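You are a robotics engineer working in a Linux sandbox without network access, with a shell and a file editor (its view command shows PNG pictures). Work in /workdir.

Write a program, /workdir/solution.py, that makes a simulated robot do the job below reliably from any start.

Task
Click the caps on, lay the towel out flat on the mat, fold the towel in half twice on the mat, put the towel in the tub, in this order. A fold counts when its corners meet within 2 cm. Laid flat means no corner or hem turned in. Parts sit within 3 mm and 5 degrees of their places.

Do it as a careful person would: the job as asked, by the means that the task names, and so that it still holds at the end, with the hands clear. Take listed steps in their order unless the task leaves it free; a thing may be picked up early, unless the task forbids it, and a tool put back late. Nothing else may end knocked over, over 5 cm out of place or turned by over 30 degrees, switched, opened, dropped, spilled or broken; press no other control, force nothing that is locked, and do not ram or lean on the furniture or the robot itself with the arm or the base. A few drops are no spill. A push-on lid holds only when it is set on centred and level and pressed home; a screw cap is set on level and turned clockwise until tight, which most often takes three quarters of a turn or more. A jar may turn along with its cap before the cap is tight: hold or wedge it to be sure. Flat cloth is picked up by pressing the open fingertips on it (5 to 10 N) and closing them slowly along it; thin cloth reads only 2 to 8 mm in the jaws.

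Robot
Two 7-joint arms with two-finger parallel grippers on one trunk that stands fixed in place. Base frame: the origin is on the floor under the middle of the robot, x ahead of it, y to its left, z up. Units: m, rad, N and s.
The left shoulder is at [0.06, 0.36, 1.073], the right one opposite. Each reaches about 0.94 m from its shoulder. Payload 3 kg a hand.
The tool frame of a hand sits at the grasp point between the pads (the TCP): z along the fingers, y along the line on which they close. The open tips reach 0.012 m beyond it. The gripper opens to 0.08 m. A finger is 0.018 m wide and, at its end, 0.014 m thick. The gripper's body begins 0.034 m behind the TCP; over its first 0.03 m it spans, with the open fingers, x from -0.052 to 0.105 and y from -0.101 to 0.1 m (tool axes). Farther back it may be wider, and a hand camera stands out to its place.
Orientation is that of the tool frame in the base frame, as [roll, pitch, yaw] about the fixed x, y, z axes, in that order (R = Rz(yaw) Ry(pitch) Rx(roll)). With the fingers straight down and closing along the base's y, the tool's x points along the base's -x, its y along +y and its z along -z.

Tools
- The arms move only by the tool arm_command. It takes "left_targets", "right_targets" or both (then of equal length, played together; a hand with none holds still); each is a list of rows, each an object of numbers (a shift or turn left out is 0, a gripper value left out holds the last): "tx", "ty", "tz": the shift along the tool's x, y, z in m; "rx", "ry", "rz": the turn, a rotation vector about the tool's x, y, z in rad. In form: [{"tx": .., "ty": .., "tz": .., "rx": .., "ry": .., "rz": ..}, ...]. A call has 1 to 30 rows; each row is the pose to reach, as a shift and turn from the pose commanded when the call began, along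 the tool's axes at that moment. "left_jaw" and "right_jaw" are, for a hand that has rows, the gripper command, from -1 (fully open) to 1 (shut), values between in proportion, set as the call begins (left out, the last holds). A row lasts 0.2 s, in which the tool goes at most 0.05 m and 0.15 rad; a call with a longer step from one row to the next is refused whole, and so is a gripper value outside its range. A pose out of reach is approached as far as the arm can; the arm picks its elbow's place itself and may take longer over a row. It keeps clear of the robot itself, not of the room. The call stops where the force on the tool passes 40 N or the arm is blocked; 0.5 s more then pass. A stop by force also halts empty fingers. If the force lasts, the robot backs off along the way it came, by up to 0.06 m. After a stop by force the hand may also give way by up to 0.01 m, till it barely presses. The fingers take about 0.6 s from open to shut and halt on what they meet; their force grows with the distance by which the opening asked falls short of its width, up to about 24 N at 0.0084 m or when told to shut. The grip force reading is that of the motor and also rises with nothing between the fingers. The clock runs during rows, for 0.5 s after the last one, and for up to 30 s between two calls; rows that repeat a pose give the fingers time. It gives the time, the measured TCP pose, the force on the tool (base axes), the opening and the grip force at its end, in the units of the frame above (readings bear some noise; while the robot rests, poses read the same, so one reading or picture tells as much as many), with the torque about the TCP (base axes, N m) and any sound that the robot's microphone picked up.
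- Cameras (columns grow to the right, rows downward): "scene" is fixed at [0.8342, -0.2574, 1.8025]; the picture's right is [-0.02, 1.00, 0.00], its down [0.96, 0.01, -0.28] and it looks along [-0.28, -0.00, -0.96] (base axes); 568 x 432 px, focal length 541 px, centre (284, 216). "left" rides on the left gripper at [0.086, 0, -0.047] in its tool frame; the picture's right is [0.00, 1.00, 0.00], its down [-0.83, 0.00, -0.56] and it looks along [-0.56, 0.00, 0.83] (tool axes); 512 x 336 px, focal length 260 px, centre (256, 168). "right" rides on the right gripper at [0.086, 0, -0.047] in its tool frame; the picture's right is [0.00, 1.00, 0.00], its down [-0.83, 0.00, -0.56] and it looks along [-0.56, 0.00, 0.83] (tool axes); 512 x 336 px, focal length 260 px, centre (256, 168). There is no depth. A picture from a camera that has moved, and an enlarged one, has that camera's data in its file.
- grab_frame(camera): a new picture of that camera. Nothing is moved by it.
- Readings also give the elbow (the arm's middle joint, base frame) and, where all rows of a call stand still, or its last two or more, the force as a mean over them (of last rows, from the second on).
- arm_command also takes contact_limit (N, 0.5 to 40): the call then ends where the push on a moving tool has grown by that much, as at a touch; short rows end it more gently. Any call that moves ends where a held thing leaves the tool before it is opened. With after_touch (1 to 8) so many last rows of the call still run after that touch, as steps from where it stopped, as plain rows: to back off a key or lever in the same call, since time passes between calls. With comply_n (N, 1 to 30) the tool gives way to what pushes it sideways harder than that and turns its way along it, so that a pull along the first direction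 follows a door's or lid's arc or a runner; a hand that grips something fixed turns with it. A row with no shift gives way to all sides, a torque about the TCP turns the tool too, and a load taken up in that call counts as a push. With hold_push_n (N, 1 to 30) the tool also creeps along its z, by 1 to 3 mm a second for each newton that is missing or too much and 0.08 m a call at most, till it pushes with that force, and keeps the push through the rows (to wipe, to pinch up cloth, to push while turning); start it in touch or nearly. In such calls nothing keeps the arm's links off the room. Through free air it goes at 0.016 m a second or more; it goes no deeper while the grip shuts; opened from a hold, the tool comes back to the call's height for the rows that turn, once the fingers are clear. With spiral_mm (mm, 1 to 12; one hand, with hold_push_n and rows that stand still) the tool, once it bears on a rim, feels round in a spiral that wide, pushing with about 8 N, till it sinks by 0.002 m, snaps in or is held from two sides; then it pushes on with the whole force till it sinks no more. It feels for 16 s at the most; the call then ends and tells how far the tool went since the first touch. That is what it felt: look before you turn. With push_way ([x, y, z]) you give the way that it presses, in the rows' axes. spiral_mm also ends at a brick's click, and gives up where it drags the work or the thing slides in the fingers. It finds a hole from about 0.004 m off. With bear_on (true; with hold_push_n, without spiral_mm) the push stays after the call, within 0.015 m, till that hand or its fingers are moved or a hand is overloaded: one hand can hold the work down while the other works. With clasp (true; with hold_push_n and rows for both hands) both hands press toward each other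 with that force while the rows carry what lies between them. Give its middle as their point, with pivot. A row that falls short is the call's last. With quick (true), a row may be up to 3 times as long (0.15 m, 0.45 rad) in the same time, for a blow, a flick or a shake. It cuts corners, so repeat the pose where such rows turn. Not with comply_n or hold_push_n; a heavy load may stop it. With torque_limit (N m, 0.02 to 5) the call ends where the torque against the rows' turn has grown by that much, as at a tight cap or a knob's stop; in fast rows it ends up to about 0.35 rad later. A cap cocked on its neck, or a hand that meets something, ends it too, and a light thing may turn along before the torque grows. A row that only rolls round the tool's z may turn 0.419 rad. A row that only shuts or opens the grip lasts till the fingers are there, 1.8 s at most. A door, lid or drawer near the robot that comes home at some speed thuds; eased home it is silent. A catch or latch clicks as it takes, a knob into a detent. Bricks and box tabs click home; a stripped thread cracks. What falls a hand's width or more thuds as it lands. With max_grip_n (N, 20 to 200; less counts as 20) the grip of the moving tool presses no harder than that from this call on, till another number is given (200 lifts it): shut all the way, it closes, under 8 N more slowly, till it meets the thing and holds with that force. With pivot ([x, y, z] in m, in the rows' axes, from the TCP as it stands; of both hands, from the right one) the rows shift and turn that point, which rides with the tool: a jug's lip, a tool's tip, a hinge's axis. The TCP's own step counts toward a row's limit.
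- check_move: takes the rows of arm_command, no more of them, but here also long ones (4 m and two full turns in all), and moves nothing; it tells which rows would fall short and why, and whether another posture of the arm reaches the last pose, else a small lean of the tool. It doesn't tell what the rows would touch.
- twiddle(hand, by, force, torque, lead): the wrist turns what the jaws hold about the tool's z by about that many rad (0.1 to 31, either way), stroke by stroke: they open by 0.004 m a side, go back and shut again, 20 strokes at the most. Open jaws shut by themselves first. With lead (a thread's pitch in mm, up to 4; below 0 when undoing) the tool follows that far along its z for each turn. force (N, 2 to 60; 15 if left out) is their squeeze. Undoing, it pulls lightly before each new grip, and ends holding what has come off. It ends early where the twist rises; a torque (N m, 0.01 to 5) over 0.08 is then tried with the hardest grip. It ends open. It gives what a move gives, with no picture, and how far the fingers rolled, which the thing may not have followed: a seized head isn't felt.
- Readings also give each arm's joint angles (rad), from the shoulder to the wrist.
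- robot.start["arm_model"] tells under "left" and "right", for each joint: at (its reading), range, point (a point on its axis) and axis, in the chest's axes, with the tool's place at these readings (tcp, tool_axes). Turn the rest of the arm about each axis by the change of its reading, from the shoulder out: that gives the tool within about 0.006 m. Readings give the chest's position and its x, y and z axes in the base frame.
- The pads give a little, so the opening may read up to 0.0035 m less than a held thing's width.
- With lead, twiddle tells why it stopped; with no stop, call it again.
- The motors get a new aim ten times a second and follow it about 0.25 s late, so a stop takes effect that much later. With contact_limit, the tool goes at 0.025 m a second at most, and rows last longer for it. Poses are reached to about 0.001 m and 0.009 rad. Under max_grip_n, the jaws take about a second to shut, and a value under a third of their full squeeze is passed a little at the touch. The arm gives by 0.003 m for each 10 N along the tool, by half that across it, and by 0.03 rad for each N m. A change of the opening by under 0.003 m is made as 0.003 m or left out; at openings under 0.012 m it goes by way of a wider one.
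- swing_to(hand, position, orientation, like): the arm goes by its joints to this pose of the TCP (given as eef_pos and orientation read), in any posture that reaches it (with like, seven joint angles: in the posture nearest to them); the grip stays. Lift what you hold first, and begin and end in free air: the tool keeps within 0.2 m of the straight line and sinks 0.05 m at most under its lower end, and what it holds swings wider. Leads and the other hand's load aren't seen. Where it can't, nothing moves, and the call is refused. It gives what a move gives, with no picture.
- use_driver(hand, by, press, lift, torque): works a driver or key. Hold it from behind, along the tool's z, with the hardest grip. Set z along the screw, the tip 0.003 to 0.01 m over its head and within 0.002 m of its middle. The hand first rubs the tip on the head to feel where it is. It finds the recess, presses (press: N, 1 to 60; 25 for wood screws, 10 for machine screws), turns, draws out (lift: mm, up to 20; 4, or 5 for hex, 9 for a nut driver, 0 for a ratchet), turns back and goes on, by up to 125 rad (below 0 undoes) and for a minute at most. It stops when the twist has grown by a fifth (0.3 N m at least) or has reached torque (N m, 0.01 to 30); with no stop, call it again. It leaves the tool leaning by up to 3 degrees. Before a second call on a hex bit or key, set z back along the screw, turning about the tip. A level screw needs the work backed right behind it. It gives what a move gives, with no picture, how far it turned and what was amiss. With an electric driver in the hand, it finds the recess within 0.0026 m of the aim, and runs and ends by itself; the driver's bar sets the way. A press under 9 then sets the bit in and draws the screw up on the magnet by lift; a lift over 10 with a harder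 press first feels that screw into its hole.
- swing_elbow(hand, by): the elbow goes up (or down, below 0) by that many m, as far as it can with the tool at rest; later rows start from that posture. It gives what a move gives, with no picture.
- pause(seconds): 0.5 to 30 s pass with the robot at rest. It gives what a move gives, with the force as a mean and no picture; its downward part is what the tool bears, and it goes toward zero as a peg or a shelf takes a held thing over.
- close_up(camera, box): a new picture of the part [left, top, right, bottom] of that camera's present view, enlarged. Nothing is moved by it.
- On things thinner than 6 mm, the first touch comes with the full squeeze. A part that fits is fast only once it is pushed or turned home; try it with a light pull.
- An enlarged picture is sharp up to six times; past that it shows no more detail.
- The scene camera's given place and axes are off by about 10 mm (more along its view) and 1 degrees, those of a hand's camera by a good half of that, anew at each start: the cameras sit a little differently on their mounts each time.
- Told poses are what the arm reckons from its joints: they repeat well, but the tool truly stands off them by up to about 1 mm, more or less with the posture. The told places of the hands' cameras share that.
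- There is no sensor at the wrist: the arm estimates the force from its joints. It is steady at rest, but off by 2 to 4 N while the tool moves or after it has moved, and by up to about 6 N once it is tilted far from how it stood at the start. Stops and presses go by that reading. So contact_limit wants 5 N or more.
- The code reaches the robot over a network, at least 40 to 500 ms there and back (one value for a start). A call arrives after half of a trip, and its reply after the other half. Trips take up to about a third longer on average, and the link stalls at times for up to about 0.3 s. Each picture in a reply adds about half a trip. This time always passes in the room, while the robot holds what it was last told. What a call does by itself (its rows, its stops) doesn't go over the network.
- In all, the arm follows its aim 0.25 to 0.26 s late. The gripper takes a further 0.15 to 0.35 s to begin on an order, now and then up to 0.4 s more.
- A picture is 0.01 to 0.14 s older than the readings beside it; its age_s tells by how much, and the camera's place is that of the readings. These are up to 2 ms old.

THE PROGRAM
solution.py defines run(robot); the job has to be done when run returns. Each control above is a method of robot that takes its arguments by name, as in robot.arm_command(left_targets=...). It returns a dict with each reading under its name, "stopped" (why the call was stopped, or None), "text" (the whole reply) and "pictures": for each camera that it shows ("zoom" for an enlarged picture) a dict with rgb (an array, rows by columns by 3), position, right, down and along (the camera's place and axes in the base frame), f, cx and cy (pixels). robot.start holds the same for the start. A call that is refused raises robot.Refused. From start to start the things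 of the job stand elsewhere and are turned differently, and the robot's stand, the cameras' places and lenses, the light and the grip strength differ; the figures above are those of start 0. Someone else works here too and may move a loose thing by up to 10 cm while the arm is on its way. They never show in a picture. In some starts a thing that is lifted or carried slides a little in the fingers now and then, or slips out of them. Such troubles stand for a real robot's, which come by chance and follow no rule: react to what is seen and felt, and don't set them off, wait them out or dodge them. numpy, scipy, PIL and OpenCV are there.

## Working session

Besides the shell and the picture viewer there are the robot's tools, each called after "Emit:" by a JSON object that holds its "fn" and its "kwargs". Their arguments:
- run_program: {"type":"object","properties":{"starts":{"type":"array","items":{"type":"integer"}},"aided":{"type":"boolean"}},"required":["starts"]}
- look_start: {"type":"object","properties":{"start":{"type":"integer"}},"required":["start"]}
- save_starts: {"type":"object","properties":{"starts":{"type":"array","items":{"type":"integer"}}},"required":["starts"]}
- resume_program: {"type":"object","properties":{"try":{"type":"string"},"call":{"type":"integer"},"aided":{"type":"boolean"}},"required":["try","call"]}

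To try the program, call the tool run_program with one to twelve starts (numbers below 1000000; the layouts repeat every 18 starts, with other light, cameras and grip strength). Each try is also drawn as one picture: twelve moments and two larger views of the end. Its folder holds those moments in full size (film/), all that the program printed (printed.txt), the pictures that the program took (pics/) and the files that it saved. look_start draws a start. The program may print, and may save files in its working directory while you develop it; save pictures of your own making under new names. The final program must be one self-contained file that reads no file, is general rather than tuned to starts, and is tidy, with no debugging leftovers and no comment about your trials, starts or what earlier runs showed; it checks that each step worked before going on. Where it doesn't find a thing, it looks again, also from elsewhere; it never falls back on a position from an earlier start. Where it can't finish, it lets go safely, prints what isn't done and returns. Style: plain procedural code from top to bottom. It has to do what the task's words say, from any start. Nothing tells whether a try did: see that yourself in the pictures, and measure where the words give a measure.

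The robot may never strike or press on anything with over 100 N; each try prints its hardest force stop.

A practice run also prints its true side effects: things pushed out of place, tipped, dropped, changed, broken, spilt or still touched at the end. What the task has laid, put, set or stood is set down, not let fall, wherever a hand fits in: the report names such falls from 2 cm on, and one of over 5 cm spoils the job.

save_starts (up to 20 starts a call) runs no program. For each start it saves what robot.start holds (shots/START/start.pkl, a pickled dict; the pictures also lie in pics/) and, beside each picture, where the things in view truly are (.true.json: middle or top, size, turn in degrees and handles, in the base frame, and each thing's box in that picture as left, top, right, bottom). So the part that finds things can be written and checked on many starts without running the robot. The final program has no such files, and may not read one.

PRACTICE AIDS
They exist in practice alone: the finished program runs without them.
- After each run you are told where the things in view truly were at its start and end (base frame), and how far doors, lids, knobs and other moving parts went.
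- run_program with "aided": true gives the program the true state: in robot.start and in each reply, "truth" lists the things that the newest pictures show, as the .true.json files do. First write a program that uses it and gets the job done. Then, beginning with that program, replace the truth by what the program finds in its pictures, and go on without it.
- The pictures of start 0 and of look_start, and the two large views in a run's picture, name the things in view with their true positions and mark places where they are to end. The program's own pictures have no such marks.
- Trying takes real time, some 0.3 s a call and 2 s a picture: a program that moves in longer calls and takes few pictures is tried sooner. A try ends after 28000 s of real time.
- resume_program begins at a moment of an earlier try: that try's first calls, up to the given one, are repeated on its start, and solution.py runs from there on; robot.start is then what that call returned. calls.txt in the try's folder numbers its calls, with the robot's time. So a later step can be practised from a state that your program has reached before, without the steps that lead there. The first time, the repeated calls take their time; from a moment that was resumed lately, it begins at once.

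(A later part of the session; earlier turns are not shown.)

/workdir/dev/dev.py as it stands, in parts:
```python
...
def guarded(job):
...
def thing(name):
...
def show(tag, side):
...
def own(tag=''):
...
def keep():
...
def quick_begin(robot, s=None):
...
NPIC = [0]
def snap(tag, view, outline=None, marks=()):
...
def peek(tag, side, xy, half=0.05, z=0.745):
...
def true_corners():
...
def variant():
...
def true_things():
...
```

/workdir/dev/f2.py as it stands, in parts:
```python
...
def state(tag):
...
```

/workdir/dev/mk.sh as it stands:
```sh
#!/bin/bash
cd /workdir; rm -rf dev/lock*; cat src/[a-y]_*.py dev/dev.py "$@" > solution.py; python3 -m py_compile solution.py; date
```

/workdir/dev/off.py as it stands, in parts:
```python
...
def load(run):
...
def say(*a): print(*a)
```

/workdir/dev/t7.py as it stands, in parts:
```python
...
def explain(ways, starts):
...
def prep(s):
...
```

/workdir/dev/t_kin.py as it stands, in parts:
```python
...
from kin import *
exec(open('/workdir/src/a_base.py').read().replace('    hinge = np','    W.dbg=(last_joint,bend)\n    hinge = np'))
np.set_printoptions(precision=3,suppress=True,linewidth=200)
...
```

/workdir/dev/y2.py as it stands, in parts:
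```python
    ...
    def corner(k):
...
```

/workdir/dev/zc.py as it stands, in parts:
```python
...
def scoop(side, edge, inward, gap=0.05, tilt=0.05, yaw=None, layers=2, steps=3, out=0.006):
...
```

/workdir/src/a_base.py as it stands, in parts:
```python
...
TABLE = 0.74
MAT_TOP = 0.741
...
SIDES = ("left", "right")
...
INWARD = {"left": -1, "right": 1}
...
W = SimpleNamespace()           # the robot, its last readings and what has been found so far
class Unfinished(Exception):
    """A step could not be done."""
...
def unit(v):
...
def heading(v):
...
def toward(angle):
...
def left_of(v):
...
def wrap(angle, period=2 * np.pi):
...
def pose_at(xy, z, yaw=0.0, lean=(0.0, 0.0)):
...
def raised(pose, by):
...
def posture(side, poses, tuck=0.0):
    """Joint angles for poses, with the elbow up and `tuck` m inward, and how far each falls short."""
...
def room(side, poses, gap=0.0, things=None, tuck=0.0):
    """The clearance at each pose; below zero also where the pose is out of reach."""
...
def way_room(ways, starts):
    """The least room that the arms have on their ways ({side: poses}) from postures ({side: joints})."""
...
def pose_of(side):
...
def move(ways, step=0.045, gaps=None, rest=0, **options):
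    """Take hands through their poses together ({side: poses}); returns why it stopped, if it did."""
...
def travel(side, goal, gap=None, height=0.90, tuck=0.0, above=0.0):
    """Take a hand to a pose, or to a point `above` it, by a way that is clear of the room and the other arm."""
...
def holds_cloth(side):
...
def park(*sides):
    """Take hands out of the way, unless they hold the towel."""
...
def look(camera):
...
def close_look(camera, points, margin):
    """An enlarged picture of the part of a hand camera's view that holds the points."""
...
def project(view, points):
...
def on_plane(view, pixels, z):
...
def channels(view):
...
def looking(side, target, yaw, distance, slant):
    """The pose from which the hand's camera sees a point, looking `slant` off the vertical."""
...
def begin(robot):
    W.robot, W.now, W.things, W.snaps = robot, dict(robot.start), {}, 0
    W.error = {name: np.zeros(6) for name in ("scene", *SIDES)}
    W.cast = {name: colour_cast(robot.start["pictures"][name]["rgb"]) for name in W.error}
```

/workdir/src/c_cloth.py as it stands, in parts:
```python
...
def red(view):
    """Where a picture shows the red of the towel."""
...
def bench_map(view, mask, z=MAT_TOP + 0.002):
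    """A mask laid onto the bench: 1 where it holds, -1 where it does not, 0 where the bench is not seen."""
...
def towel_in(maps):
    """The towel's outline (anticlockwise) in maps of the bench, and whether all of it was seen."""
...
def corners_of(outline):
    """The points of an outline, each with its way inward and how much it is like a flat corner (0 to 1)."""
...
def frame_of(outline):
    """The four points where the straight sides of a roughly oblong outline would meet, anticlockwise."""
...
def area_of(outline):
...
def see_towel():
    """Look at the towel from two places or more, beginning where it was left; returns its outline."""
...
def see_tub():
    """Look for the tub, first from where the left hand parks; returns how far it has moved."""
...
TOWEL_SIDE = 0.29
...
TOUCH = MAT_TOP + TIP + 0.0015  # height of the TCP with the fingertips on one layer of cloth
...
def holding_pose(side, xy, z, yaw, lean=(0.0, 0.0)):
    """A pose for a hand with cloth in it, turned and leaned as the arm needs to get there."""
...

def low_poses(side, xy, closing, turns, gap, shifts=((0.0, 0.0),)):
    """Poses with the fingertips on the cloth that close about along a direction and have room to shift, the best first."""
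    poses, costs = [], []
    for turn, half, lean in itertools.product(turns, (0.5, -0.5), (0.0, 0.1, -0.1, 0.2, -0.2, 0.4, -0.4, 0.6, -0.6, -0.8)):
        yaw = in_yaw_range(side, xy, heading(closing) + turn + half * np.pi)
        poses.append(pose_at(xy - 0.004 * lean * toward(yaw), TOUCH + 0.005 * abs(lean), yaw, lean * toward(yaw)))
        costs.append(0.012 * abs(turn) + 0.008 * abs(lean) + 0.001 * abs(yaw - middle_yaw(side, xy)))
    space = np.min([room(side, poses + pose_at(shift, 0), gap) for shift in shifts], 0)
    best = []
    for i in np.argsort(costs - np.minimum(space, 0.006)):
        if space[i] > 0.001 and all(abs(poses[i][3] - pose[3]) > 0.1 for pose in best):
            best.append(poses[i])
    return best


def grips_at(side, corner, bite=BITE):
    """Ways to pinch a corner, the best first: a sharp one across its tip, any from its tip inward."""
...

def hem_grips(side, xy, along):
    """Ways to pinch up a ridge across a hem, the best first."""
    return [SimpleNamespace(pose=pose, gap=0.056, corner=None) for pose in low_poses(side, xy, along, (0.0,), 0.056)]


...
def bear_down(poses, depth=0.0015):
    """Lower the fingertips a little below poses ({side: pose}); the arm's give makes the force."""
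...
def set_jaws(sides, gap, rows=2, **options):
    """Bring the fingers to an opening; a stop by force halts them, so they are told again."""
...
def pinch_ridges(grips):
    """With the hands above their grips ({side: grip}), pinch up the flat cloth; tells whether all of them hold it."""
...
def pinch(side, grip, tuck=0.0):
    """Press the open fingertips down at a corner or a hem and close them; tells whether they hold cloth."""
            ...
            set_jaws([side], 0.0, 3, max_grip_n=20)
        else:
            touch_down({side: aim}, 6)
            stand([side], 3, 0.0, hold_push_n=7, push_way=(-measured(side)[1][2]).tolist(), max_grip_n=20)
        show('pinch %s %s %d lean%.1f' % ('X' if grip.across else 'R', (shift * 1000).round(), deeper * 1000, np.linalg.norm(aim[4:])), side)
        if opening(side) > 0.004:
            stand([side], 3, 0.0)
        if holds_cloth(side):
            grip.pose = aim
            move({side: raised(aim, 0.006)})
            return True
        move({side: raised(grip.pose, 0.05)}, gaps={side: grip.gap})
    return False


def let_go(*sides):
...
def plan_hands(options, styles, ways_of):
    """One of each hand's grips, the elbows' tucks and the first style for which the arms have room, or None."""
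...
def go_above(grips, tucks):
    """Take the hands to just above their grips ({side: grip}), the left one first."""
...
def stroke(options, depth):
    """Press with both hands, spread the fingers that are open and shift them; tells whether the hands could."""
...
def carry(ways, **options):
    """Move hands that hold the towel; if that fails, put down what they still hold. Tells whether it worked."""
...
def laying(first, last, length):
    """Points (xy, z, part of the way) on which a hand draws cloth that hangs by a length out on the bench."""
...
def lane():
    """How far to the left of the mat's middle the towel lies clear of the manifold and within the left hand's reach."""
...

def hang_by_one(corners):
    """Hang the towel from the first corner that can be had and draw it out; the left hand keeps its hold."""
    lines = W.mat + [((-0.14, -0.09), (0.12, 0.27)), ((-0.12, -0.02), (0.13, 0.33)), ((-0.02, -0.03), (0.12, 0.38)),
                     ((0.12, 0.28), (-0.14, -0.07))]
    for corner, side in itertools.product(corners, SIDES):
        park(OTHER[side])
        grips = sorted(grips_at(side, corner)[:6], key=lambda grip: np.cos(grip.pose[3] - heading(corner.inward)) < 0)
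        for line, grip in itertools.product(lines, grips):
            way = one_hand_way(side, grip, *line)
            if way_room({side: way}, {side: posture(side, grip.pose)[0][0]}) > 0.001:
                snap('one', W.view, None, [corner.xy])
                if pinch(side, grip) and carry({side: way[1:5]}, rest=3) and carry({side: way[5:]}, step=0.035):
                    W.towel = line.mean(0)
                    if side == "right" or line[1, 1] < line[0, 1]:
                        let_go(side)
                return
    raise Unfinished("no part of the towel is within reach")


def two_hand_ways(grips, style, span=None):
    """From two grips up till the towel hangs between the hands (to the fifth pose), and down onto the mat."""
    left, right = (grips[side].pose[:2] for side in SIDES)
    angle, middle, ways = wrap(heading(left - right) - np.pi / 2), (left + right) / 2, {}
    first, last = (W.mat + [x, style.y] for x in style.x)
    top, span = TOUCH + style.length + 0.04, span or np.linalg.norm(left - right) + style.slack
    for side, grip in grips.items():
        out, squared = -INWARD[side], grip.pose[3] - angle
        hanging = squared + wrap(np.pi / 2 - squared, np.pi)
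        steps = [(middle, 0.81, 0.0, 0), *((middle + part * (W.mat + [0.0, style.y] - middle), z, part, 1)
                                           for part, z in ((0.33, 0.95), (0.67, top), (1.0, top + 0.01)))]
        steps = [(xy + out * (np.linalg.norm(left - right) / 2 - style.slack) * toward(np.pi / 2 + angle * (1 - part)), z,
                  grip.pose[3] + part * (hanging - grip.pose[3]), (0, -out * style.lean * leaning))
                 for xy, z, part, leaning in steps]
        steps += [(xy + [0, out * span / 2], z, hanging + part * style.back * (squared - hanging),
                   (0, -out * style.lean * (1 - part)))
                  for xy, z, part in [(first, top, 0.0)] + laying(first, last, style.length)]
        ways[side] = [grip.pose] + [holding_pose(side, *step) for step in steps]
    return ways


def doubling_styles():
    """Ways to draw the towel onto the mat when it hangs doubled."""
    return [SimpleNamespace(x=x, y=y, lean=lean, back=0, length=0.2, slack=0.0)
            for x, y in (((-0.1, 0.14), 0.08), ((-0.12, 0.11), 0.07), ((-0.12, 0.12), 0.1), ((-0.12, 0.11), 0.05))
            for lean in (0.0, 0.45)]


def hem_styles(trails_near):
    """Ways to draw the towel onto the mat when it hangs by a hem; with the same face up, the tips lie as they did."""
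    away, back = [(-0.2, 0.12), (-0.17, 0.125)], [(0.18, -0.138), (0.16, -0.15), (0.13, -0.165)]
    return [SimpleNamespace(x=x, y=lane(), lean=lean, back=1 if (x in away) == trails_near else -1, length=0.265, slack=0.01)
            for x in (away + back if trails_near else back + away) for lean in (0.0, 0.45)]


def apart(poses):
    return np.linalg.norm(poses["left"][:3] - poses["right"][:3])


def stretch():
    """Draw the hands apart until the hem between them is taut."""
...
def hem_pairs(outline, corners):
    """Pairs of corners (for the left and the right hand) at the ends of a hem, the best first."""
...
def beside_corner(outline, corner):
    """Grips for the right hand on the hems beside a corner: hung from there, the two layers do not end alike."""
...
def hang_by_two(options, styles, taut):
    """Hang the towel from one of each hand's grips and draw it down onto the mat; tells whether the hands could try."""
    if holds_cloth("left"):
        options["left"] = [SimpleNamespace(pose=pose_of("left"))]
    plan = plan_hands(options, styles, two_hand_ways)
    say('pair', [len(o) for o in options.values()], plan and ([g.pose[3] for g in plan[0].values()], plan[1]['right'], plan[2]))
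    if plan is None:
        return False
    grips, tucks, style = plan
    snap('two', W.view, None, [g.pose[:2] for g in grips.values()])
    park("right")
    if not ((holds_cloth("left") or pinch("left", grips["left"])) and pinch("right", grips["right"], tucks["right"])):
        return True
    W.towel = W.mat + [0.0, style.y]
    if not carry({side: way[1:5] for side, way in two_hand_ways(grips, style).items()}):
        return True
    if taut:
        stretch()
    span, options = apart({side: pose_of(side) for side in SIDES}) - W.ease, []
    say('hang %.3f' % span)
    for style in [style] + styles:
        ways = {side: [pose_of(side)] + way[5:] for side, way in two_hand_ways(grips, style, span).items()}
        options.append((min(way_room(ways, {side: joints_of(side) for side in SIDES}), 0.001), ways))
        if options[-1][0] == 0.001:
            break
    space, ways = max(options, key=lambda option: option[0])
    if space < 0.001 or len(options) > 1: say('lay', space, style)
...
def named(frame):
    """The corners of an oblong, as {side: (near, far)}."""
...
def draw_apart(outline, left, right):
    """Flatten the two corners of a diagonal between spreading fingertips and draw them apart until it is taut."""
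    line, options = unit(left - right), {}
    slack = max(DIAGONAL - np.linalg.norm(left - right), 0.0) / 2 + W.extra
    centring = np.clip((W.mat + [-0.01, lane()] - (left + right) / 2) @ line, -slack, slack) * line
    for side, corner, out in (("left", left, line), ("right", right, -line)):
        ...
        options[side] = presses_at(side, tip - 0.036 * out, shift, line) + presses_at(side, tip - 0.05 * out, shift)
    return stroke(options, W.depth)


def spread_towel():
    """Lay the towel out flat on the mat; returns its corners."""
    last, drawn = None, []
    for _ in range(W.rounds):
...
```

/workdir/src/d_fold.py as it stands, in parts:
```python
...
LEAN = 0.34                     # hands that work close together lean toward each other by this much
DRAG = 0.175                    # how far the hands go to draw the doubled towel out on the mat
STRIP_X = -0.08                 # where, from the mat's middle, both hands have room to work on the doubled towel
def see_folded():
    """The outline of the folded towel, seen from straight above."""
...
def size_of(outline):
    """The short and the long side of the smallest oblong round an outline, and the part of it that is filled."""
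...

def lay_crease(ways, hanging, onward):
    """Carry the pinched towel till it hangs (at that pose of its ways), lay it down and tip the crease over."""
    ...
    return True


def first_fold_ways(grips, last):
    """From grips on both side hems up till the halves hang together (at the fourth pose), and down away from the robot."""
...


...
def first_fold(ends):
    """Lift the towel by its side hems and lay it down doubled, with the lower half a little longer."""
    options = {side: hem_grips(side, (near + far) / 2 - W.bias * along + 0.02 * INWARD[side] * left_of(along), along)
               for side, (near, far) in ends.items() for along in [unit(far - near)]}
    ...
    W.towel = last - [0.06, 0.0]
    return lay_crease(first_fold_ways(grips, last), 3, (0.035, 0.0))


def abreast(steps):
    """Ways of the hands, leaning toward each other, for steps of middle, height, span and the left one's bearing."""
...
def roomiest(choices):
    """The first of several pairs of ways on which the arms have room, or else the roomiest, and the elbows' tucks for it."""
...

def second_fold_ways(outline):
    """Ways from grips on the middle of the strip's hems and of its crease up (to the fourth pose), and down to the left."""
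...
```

View /workdir/pics/m.png

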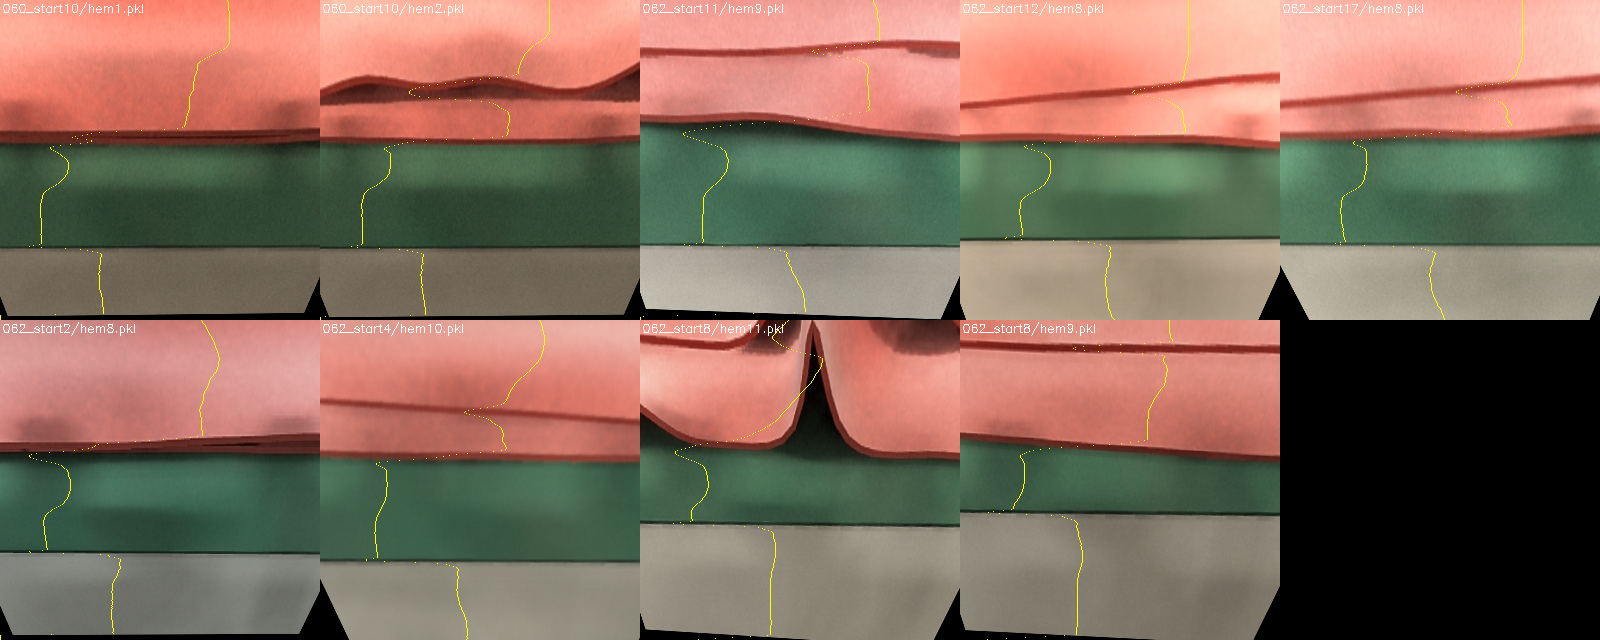

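```bash
cd /workdir && cp src/c_cloth.py dev/c_cloth_v7.py && cp src/d_fold.py dev/d_fold_v3.py && python3 - <<'E'
import re
p='src/c_cloth.py'; s=open(p).read()
def rep(a,b,n=1):
    global s
    assert s.count(a)>=1,a
    s=s.replace(a,b) if n==0 else s.replace(a,b,n)
rep('''def low_poses(side, xy, closing, turns, gap, shifts=((0.0, 0.0),)):''','''def low_poses(side, xy, closing, turns, gap, shifts=((0.0, 0.0),), rise=0.0):''')
rep('''TOUCH + 0.005 * abs(lean), yaw, lean * toward(yaw)))''','''TOUCH + rise + 0.005 * abs(lean), yaw, lean * toward(yaw)))''')
rep('''def hem_grips(side, xy, along):''','''def top_grips(side, corner):
    """Ways to pinch only the uppermost layer near a corner, the best first."""
    poses = low_poses(side, corner.xy + 0.06 * corner.inward, corner.inward, (0.0, 0.8, -0.8, 1.57), 0.04, rise=0.006)
    return [SimpleNamespace(pose=pose, gap=0.04, across=False, corner=corner) for pose in poses]


def hem_grips(side, xy, along):''')
rep('''            grip.pose = aim
''','''            grip.pose, W.twist[side] = aim, heading(corner.inward) - aim[3]
''')
rep('''def hang_by_one(corners):''','''def hang_by_one(corners, grips_of=grips_at):''')
rep('''sorted(grips_at(side, corner)[:6], key''','''sorted(grips_of(side, corner)[:6], key''')
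a=s.index('def two_hand_ways'); b=s.index('def apart(')
s=s[:a]+'''def two_hand_ways(grips, style, span=None):
    """From two grips up till the towel hangs between the hands (to the fifth pose), and down onto the mat."""
    left, right = (grips[side].pose[:2] for side in SIDES)
    angle, middle, ways = wrap(heading(left - right) - np.pi / 2), (left + right) / 2, {}
    first, last = (W.mat + [x, style.y] for x in style.x)
    top, span = TOUCH + style.length + 0.04, span or np.linalg.norm(left - right) + style.slack
    for side, grip in grips.items():
        out, squared = -INWARD[side], grip.pose[3] - angle
        hanging = squared + wrap(np.pi / 2 - squared, np.pi)
        hung, turn = hanging, style.back * (squared - hanging)
        if style.turned:        # a hem hangs straight where the corner's tip points the way that it is drawn
            twist = heading(grip.corner.inward) - grip.pose[3]
            hung += wrap(heading(first - last) - twist + wrap(twist, np.pi / 2) - hanging)
            turn = INWARD[side] * np.sign(first[0] - last[0]) * np.pi / 4
        steps = [(middle, 0.81, 0.0, 0), *((middle + part * (W.mat + [0.0, style.y] - middle), z, part, 1)
                                           for part, z in ((0.33, 0.95), (0.67, top), (1.0, top + 0.01)))]
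        steps = [(xy + out * (np.linalg.norm(left - right) / 2 - style.slack) * toward(np.pi / 2 + angle * (1 - part)), z,
                  grip.pose[3] + part * (hanging - grip.pose[3]), (0, -out * style.lean * leaning))
                 for xy, z, part, leaning in steps]
        steps += [(xy + [0, out * span / 2], z, hung + part ** 3 * turn, (0, -out * style.lean * (1 - part)))
                  for xy, z, part in [(first, top, 0.0)] + laying(first, last, style.length)]
        ways[side] = [grip.pose] + [holding_pose(side, *step) for step in steps]
    return ways


def doubling_styles():
    """Ways to draw the towel onto the mat when it hangs doubled."""
    return [SimpleNamespace(x=x, y=y, lean=lean, turned=False, back=0, length=0.2, slack=0.0)
            for x, y in (((-0.1, 0.14), 0.08), ((-0.12, 0.11), 0.07), ((-0.12, 0.12), 0.1), ((-0.12, 0.11), 0.05))
            for lean in (0.0, 0.45)]


def hem_styles(trails_near):
    """Ways to draw the towel onto the mat when it hangs by a hem, first those that keep the same face up."""
    away, back = [(-0.2, 0.12), (-0.17, 0.125)], [(0.18, -0.138), (0.16, -0.15), (0.13, -0.165)]
    same, flipped = (away, back) if trails_near else (back, away)
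    return [SimpleNamespace(x=x, y=lane(), lean=lean, turned=turned, back=back, length=0.265, slack=0.01)
            for xs, turned, back in ((same, True, 1), (same, False, 1), (flipped, False, -1)) for x in xs for lean in (0.0, 0.45)]


'''+s[b:]
rep('''        options["left"] = [SimpleNamespace(pose=pose_of("left"))]
''','''        pose = pose_of("left")
        options["left"] = [SimpleNamespace(pose=pose, corner=SimpleNamespace(inward=toward(pose[3] + W.twist["left"])))]
''')
rep('''/ 2 + W.extra''','''/ 2 + 0.002''')
rep('''stroke(options, W.depth)''','''stroke(options, 0.0015)''')
rep(''' - W.ease, []''',''' - 0.002, []''')
a=s.index('def spread_towel')
s=s[:a]+'''def flatness(outline):
    """An outline's corners and area, and how far its sides, corners and hems are from those of the flat towel."""
    ends = named(frame_of(outline))
    frame = np.stack([ends[side] for side in SIDES])
    sides = np.concatenate([np.linalg.norm(np.diff(frame, axis=axis), axis=-1).ravel() for axis in (0, 1)])
    ring = np.float32(frame.reshape(4, 2)[[0, 1, 3, 2]])
    say('SEEN %.3f' % (area_of(outline) / TOWEL_SIDE ** 2), (sides * 1000).round(), (np.linalg.norm(outline - frame[:, :, None], axis=-1).min(-1).ravel() * 1000).round(), 'bow %.1f' % (1000 * max(abs(cv2.pointPolygonTest(ring, point, True)) for point in outline[::4].tolist())))
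    return SimpleNamespace(frame=frame, cover=area_of(outline) / TOWEL_SIDE ** 2, sides=abs(sides - TOWEL_SIDE - 0.003).max(),
                           corners=np.linalg.norm(outline - frame[:, :, None], axis=-1).min(-1).max(),
                           hems=max(abs(cv2.pointPolygonTest(ring, point, True)) for point in outline[::4].tolist()))


def smooth_out(outline):
    """Draw the diagonals of a spread towel taut in turn while that helps; returns its outline and whether it lies flat."""
    covers, k = [], None
    while True:
        seen = flatness(outline)
        frame, covers = seen.frame, covers + [seen.cover]
        if seen.cover < 0.9 or seen.sides > 0.04 or seen.corners > 0.016 or abs(frame - W.mat).max() > 0.195:
            return outline, False
        snap('flat', W.view, outline, frame.reshape(-1, 2))
        if len(covers) > 2 and seen.cover > 0.99 and seen.sides < 0.011 and seen.corners < 0.008 and seen.hems < 0.01:
            return outline, abs(frame - W.mat).max() < 0.185
        k = int(np.argmin(np.linalg.norm(frame[0] - frame[1, ::-1], axis=1))) if k is None else 1 - k
        stalled = len(covers) > 6 or (len(covers) > 3 and covers[-1] < covers[-3] + 0.012)
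        if stalled or not draw_apart(outline, frame[0, k], frame[1, 1 - k]):
            return outline, False
        outline = see_towel()


def spread_towel():
    """Lay the towel out flat on the mat; returns its corners."""
    last = None
    for _ in range(W.rounds):
        outline = see_towel()
        if not holds_cloth("left"):
            outline, flat = smooth_out(outline)
            if flat:
                own('FLAT')
                return named(frame_of(outline))
        corners, held = corners_of(outline), pose_of("left")[:2]
        tail = max(corners, key=lambda corner: np.linalg.norm(corner.xy - held))
        kite = np.linalg.norm(tail.xy - held) > 0.35 and tail.square > 0.1
        if (last == "aslant" or area_of(outline) > 0.62 * TOWEL_SIDE ** 2) and any(map(hang_by_hem, hem_pairs(outline, corners)[:3])):
            last = last if holds_cloth("left") else "hem"
        elif not holds_cloth("left"):
            start = W.mat + [0.12, 0.3] if last in ("one", "tips") else W.towel
            hang_by_one(sorted(corners, key=lambda corner: 0.2 * abs(corner.angle - 1.57) - corner.square - 4 * np.linalg.norm(corner.xy - start)))
            last = "one"
        elif kite and hang_by_two({"right": beside_corner(outline, tail)}, doubling_styles(), False):
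            last = "aslant"
        else:
            snap('letgo', W.view, outline)
            if last == "one" and hang_by_two({"right": grips_at("right", tail)}, doubling_styles(), False):
                last = "tips"
            let_go("left")
        say('did', last)
    raise Unfinished("the towel does not lie flat")


def shake_out():
    """Undo folds: hang the towel from its uppermost layer, near the corner where the hems lie."""
    outline = see_towel()
    if area_of(outline) < 0.62 * TOWEL_SIDE ** 2:
        hang_by_one(sorted(corners_of(outline), key=lambda corner: corner.xy.sum()), top_grips)
        if holds_cloth("left"):
            let_go("left")
'''
open(p,'w').write(s)

p='src/a_base.py'; s=open(p).read()
rep('W.robot, W.now, W.things, W.snaps = robot, dict(robot.start), {}, 0','W.robot, W.now, W.things, W.twist, W.snaps = robot, dict(robot.start), {}, {}, 0')
open(p,'w').write(s)

p='src/d_fold.py'; s=open(p).read()
a=s.index('def lay_crease'); b=s.index('def first_fold_ways')
s=s[:a]+'''def lay_crease(ways, onward, layers, stroke_by):
    """Hang the pinched towel (at the fourth pose), lay it down, tip the crease over and smooth the upper half toward it."""
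    if not (carry({side: way[1:4] for side, way in ways.items()}, step=0.025, rest=2) and not meet('hung')
            and carry({side: way[4:] for side, way in ways.items()}, step=0.02)):
        return False
    meet('laid')
    set_jaws(SIDES, 0.03, max_grip_n=200)
    ends = {side: way[-1] for side, way in ways.items()}
    move({side: end + [pose_at(0.035 * onward, 0.0), pose_at(0.035 * onward, 0.02), pose_at(-0.03 * onward, 0.02)]
          for side, end in ends.items()}, step=0.015)
    meet('tipped')
    presses = {side: end + pose_at(-0.03 * onward, 0.0015 * (layers - 1) - 0.008) for side, end in ends.items()}
    bear_down(presses, 0.001); show('smooth', 'left'); show('smooth', 'right')
    move({side: press + pose_at(stroke_by * onward, -0.001) for side, press in presses.items()}, step=0.004)
    move({side: raised(pose_of(side), 0.06) for side in SIDES}, step=0.02)
    return True


'''+s[b:]
rep('''(near + far) / 2 - W.bias * along + 0.02''','''(near + far) / 2 + 0.02''')
rep('''"""Lift the towel by its side hems and lay it down doubled, with the lower half a little longer."""''','''"""Lift the towel by the middle of its side hems and lay it down doubled; tells whether the hands did so."""''')
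rep('''return lay_crease(first_fold_ways(grips, last), 3, (0.035, 0.0))''','''return lay_crease(first_fold_ways(grips, last), toward(0.0), 2, W.stroke1)''')
a=s.index('def second_fold_ways')
s=s[:a]+'''def second_fold_ways(near, far):
    """Ways from grips on the middle of the strip's hems and of its crease up (to the fourth pose), and down to the left."""
    span, angle = np.linalg.norm(near - far), heading(far - near) + np.pi
    for y, x in itertools.product((0.1, 0.07, 0.04, 0.0), STRIP_X + np.array([0.0, 0.02, 0.04])):
        first, last = W.mat + [x, max(y - DRAG, -0.1)], W.mat + [x, y]
        steps = [((near + far) / 2, TOUCH + z, span, angle) for z in (0.0, 0.06, 0.13)] + [(first, TOUCH + 0.165, span, np.pi)]
        yield abreast(steps + [(xy, z, span, np.pi) for xy, z, _ in laying(first, last, 0.145)])


def hems_in(view, xy, ahead):
    """Where the lower hem lies, along a line through a point, and how far it sticks out from under the upper one."""
    along, found = np.arange(-0.025, 0.04, 0.00025), []
    for aside in np.linspace(-0.028, 0.028, 9):
        pixels = project(view, np.c_[xy + aside * left_of(ahead) + np.outer(along, ahead), np.full(len(along), MAT_TOP + 0.002)])
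        is_red, light = (cv2.remap(np.float32(image), np.float32(pixels[None]), None, cv2.INTER_LINEAR)[0]
                         for image in (red(view), channels(view)[1]))
        first = np.argmax(np.convolve(is_red, np.ones(8) / 8)[7:] > 0.9)
        dark = light[first:] < 0.7 * np.median(light[first:])
        bands = np.flatnonzero(dark[1:] & ~dark[:-1])
        found.append((along[first], 0.00025 * min([band for band in bands if band > 12], default=0)))
    lower, bare = np.median(found, 0)
    return xy + lower * ahead, bare


def bare_lower_hem(hem, ahead, overhang):
    """Push the middle of the upper hem back till the fingertips can bear on the lower one; returns where to pinch."""
    pose = pose_at(hem, TOUCH + 0.002, heading(ahead), LEAN * ahead)
    park("right")
    travel("left", pose, 0.056, 0.85, -0.06, 0.035)
    for attempt in range(4):
        view = close_look("left", [[*(hem + (x, y)), MAT_TOP] for x in (-0.04, 0.04) for y in (-0.04, 0.04)], 2)
        lower, bare = hems_in(view, hem, ahead); hem_dump(view); say('hems', (lower - hem) @ ahead, bare, overhang); meet('hems')
        if bare > 0.0065 or attempt == 3:
            return lower + max(0.006, bare - 0.004) * ahead
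        press = pose + pose_at(lower - hem + (bare + 0.035) * ahead, 0.0)
        push = pose_at((0.011 - bare + (0.0 if bare or attempt else overhang)) * ahead, 0.0)
        move({"left": raised(press, 0.02)})
        bear_down({"left": press}, 0.0005)
        move({"left": pose_of("left") + push}, step=0.004)
        move({"left": [raised(press + push, 0.02), raised(pose, 0.035)]}, step=0.03)


def second_fold():
    """Pinch both layers of the strip across its middle and lay it down doubled again; tells whether the hands did so."""
    outline = see_folded()
    short, long, filled = size_of(outline)
    snap('strip', W.view, outline); say('STRIP', short, long, filled); meet('FOLD1'); dump('strip', outline)
    if not (0.135 < short < W.wide and 0.275 < long < 0.315 and filled > 0.9):
        return False
    ends = named(frame_of(outline))
    middle, ahead = np.mean([*ends.values()], (0, 1)), -left_of(unit(ends["left"].mean(0) - ends["right"].mean(0)))
    across = (outline - middle)[abs((outline - middle) @ left_of(ahead)) < 0.04] @ ahead
    hem, crease = np.median(across[across < 0]), np.median(across[across > 0])
    near = bare_lower_hem(middle + hem * ahead, ahead, np.clip(2 * (crease - hem - 0.145), 0.0, 0.012))
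    ways, tucks = roomiest(second_fold_ways(near, middle + (crease - 0.005) * ahead))
    grips = {side: SimpleNamespace(pose=way[0], gap=0.056) for side, way in ways.items()}
    go_above(grips, tucks)
    if not pinch_ridges(grips):
        let_go(*SIDES)
        return False
    W.towel = (ways["left"][-1, :2] + ways["right"][-1, :2]) / 2 - [0.0, 0.06]
    return lay_crease(ways, toward(np.pi / 2), 4, W.stroke2)


# ---------------------------------------------------------------- into the tub

def tub_ways(middle, span, angle):
    """Ways from grips on the hems up and over the tub (to the sixth pose), and down into it toward the robot."""
    tub, yaw, _ = W.things["tub"]
    back, ahead, end = toward(angle - np.pi / 2), toward(yaw), yaw + np.pi / 2
    first, last = tub + W.tubfirst * ahead, tub - W.tublast * ahead
    for z, x in itertools.product((0.2, 0.23), (0.0, 0.04, -0.04)):
        steps = [(middle + by * back, TOUCH + up, span, angle) for by, up in ((0.0, 0.0), (0.01, 0.04), (0.05, 0.12))]
        steps += [(xy, TOUCH + z, span, angle + part * (end - angle))
                  for xy, part in ((middle + 0.06 * back, 0.15), ((middle + tub) / 2 + [x + 0.05, 0.0], 0.55), (tub + 0.05 * ahead, 1.0))]
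        steps += [(first, TOUCH + 0.15, span, end)] + [(xy, z + 0.012, span, end) for xy, z, _ in laying(first, last, 0.11)]
        yield abreast(steps)


def gather_hems(ways, tucks, outward):
    """Set one finger of each hand on the folded towel and turn its hems up against it with the other."""
    S, tilt, z, mode = W.scoop
    poses = {side: way[0] + pose_at(S / 2 * outward, z, 0.0, -tilt * outward) for side, way in ways.items()}
    go_above({side: SimpleNamespace(pose=pose, gap=S) for side, pose in poses.items()}, tucks)
    bear_down(poses, 0.0); show('down', 'left'); show('down', 'right'); peek('down', 'right', poses['right'][:2], 0.05)
    for part in np.arange(1, mode + 1) / mode:
        move({side: pose - pose_at(part * S / 2 * outward, 0.0) for side, pose in poses.items()}, step=0.004,
             gaps=dict.fromkeys(SIDES, (1 - part) * S), max_grip_n=200 if part < 1 else 20)
    set_jaws(SIDES, 0.0, max_grip_n=20); show('scooped', 'left'); show('scooped', 'right'); peek('scooped', 'right', poses['right'][:2], 0.05); meet('scooped')
    return all(map(holds_cloth, SIDES))


def put_in_tub(outline):
    """Take the folded towel by both ends of its near hems and lay it into the tub; tells whether the hands did so."""
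    ends = named(frame_of(outline))
    left, right = ends["left"][0], ends["right"][0]
    along = unit(left - right)
    outward = left_of(along)
    edge = np.percentile((outline - right) @ outward, 97)
    left, right = left - 0.016 * along, right + 0.022 * along
    grip = (left + right) / 2 + (edge + 0.004 - W.scoop[0]) * outward, np.linalg.norm(left - right), heading(along)
    see_tub()
    ways, tucks = roomiest(tub_ways(*grip))
    if not gather_hems(ways, tucks, outward):
        let_go(*SIDES)
        return False
    if not carry({side: way[1:6] for side, way in ways.items()}, step=0.025, rest=2):
        return False
    peek('over', 'right', W.things['tub'][0], 0.2); meet('over')
    W.towel = W.things["tub"][0]
    if not carry({side: way[6:] for side, way in ways.items()}, step=0.015):
        return False
    meet('in')
    set_jaws(SIDES, 0.026, max_grip_n=200)
    tip = 0.012 * toward(W.things["tub"][1] + np.pi)
    move({side: pose_of(side) + [pose_at(tip, 0.002), pose_at(tip, 0.09)] for side in SIDES}, step=0.015)
    return True


def see_in_tub():
    """The outline of the towel in the tub, seen from straight above, or None."""
    park("right")
    poses = np.array([looking("left", W.things["tub"][0], yaw, 0.34, 0.0) for yaw in (-np.pi, -np.pi / 2, 0.0)])
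    travel("left", poses[np.argmax(room("left", poses, 0.08) > 0.02)], 0.08)
    view = look("left"); W.view = view
    return towel_in([bench_map(view, red(view), TABLE + 0.007)])[0]
'''
open(p,'w').write(s)
E
cat > dev/zm.py <<'E'
def meet(tag):
    if not thing('towel'): return say(tag, 'unseen')
    C = true_corners()
    say(tag, 'MAX%d' % max(1000 * np.linalg.norm(a - b) for a, b in itertools.combinations(C, 2)), ' '.join('%d,%d,%d' % tuple(c) for c in np.round((C - [*W.mat, TABLE]) * 1000)))
def hem_dump(v):
    NPIC[0] += 1; cv2.imwrite('s%02d_hem.jpg' % NPIC[0], v.rgb[..., ::-1]); pickle.dump(v, open('hem%d.pkl' % NPIC[0], 'wb'))
def dump(tag, outline):
    pickle.dump((outline, true_corners() if thing('towel') else None, W.view), open('%s%d.pkl' % (tag, NPIC[0]), 'wb'))
E
cat > dev/w3.py <<'E'
def packet(tag, side='right'):
    outline = see_folded() if side == 'right' else see_in_tub()
    dump(tag, outline); peek(tag, side, W.towel, 0.1); say(tag, size_of(outline)); meet(tag)
    return outline
SCOOPS = [(0.034, 0.1, 0.001, 3), (0.028, 0.12, 0.001, 3), (0.04, 0.08, 0.001, 3)]
def job():
    see_tub()
    for attempt in range(2):
        ends = spread_towel(); keep()
        if first_fold(ends) and second_fold():
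            outline = packet('FOLD2'); keep()
            if size_of(outline)[1] < 0.19 and put_in_tub(outline):
                packet('TUB', 'left')
                if W.now['t'] < 420: shake_out(); outline = see_towel(); snap('shaken', W.view, outline); own('shaken')
                return
        say('FAILED')
        shake_out(); outline = see_towel(); snap('shaken', W.view, outline); own('shaken')
        if W.now['t'] > 330: return
def params(v):
    W.v = v; W.rounds = 9; W.wide = 0.165; W.tubfirst = 0.075; W.tublast = 0.045
    W.stroke1 = (0.004, 0.009)[v % 2]; W.stroke2 = (0.007, 0.013)[v // 2 % 2]; W.scoop = SCOOPS[v % 3]
def run(robot):
    v = variant()
    quick_begin(robot); true_things()
    W.towel = W.mat + [0.12, 0.33]; params(v)
    say('v', v, W.stroke1, W.stroke2, W.scoop)
    guarded(job)
E
cat > dev/t24.py <<'E'
exec(open('/workdir/dev/off.py').read())
import glob, pickle
for f in sorted(glob.glob('/workdir/runs/06[02]_start*/hem*.pkl')):
    v=pickle.load(open(f,'rb')); vars(W).update(pickle.load(open(f.rsplit('/',1)[0]+'/state.pkl','rb')))
    h,w=v.rgb.shape[:2]
    c=on_plane(v,[[w/2,h/2]],0.744)[0]+[0.005,0]
    lo,b=hems_in(v,c,toward(0.0)); print(f[14:],(lo-c)[0].round(4),b)
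E
python3 dev/t24.py
cat > dev/t20.py <<'E'
exec(open("/workdir/dev/t7.py").read().rsplit("if __"+"name__",1)[0])
def rect(c, a, b):
    P=np.array([[-a,-b],[a,-b],[a,b],[-a,b],[-a,-b]])/2+c
    return np.vstack([np.linspace(p,q,150,endpoint=False) for p,q in zip(P,P[1:])])
W.tubfirst=.075; W.tublast=.045; W.scoop=(0.034,0.15,0.003,0)
def ex(ways):
    st={side: posture(side, way[0])[0][0] for side, way in ways.items()}
    r=way_room(ways,st); print('   room',round(r,4))
    if r<0.002: explain(ways,st)
for s in [int(a) for a in sys.argv[1:]]:
    prep(s); t0=time.time(); print('==',s,W.mat,'lane',round(lane(),3))
    for near in (True,False):
        x=-0.155 if near else 0.135
        cs={side: SimpleNamespace(xy=W.mat+[x,lane()-INWARD[side]*0.145],inward=unit([1 if near else -1,INWARD[side]]),square=1,angle=1.57) for side in SIDES}
        plan=plan_hands({side:grips_at(side,cs[side]) for side in SIDES},hem_styles(not near),two_hand_ways)
        print('   near' if near else '   far', plan and ([round(float(g.pose[3]),1) for g in plan[0].values()],plan[2].x,plan[2].lean,plan[2].turned,plan[2].back), round(time.time()-t0,1))
    roomiest(tub_ways(W.mat+[-0.125,0.045],0.11,np.pi/2)); print(round(time.time()-t0,1))
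E
python3 dev/t20.py 0 1 2 4 5 7 8 9 10 15 17
```

```text
060_start10/hem1.pkl 0.0003 0.0
060_start10/hem2.pkl 0.0005 0.010750000000000001
062_start11/hem9.pkl 0.0048 0.017750000000000002
062_start12/hem8.pkl 0.0008 0.01175
062_start17/hem8.pkl 0.002 0.01
062_start2/hem8.pkl 0.0033 0.0
062_start4/hem10.pkl 0.0015 0.011
062_start8/hem11.pkl 0.0045 0.024
062_start8/hem9.pkl 0.0035 0.025
== 0 [ 0.64  -0.255] lane 0.001
   near ([-0.8, 0.8], (0.18, -0.138), 0.0, True, 1) 0.4
   far ([-0.8, -0.8], (-0.2, 0.12), 0.0, True, 1) 0.9
room 1 0.002139032391448154
1.1
== 1 [ 0.54  -0.155] lane 0.0
   near ([-0.8, 0.8], (0.18, -0.138), 0.0, True, 1) 0.4
   far ([-2.4, 2.2], (-0.2, 0.12), 0.0, True, 1) 0.8
room 4 0.002112727239194024
1.4
== 2 [ 0.54  -0.155] lane 0.033
   near ([-0.8, 0.4], (0.13, -0.165), 0.0, True, 1) 8.9
   far ([-2.4, 2.4], (-0.2, 0.12), 0.45, True, 1) 11.6
room 4 0.002107797762807496
12.2
== 4 [ 0.49  -0.405] lane 0.0
   near ([-0.8, 0.8], (0.18, -0.138), 0.0, True, 1) 0.4
   far ([-0.8, -0.8], (-0.2, 0.12), 0.0, True, 1) 0.9
room 1 0.002130352329550101
1.1
== 5 [ 0.54  -0.255] lane 0.0
   near ([-0.8, 0.8], (0.18, -0.138), 0.0, True, 1) 0.4
   far ([-2.4, -0.8], (-0.2, 0.12), 0.0, True, 1) 0.9
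room 2 0.0021438700536308454
1.2
== 7 [ 0.64  -0.205] lane 0.0
   near ([-0.8, 0.8], (0.18, -0.138), 0.0, True, 1) 0.4
   far ([-2.8, 2.4], (-0.2, 0.12), 0.0, True, 1) 1.0
room 1 0.002143735966393393
1.3
== 8 [ 0.49  -0.305] lane 0.0
   near ([-0.8, 0.8], (0.18, -0.138), 0.0, True, 1) 0.4
   far ([-2.4, -0.8], (-0.2, 0.12), 0.0, True, 1) 0.9
room 14 0.0021438578892582112
3.0
== 9 [ 0.59  -0.205] lane 0.0
   near ([-0.8, 0.8], (0.18, -0.138), 0.0, True, 1) 0.4
   far ([-2.4, 2.4], (-0.2, 0.12), 0.0, True, 1) 0.9
room 1 0.002143245219746754
1.2
== 10 [ 0.64  -0.305] lane 0.03
   near ([-0.8, 0.8], (0.18, -0.138), 0.0, True, 1) 0.5
   far ([-3.9, -0.8], (-0.2, 0.12), 0.0, True, 1) 0.9
room 1 0.0021339573655912054
1.2
== 15 [ 0.54  -0.355] lane 0.0
   near ([-0.8, 0.8], (0.18, -0.138), 0.0, True, 1) 0.4
   far ([-0.8, -0.8], (-0.2, 0.12), 0.0, True, 1) 0.9
room 4 0.002116437335677058
1.5
== 17 [ 0.64  -0.155] lane 0.0
   near ([-0.8, 0.8], (0.18, -0.138), 0.0, True, 1) 0.5
   far ([-2.4, 2.4], (-0.2, 0.12), 0.0, True, 1) 0.9
room 1 0.0021437238746232663
1.2
```

```bash
cd /workdir && bash dev/mk.sh dev/zm.py dev/w3.py && ls cache
```

```text
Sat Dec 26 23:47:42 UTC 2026
0.pkl
1.pkl
10.pkl
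11.pkl
12.pkl
13.pkl
15.pkl
17.pkl
2.pkl
3.pkl
4.pkl
5.pkl
6.pkl
7.pkl
8.pkl
9.pkl
```

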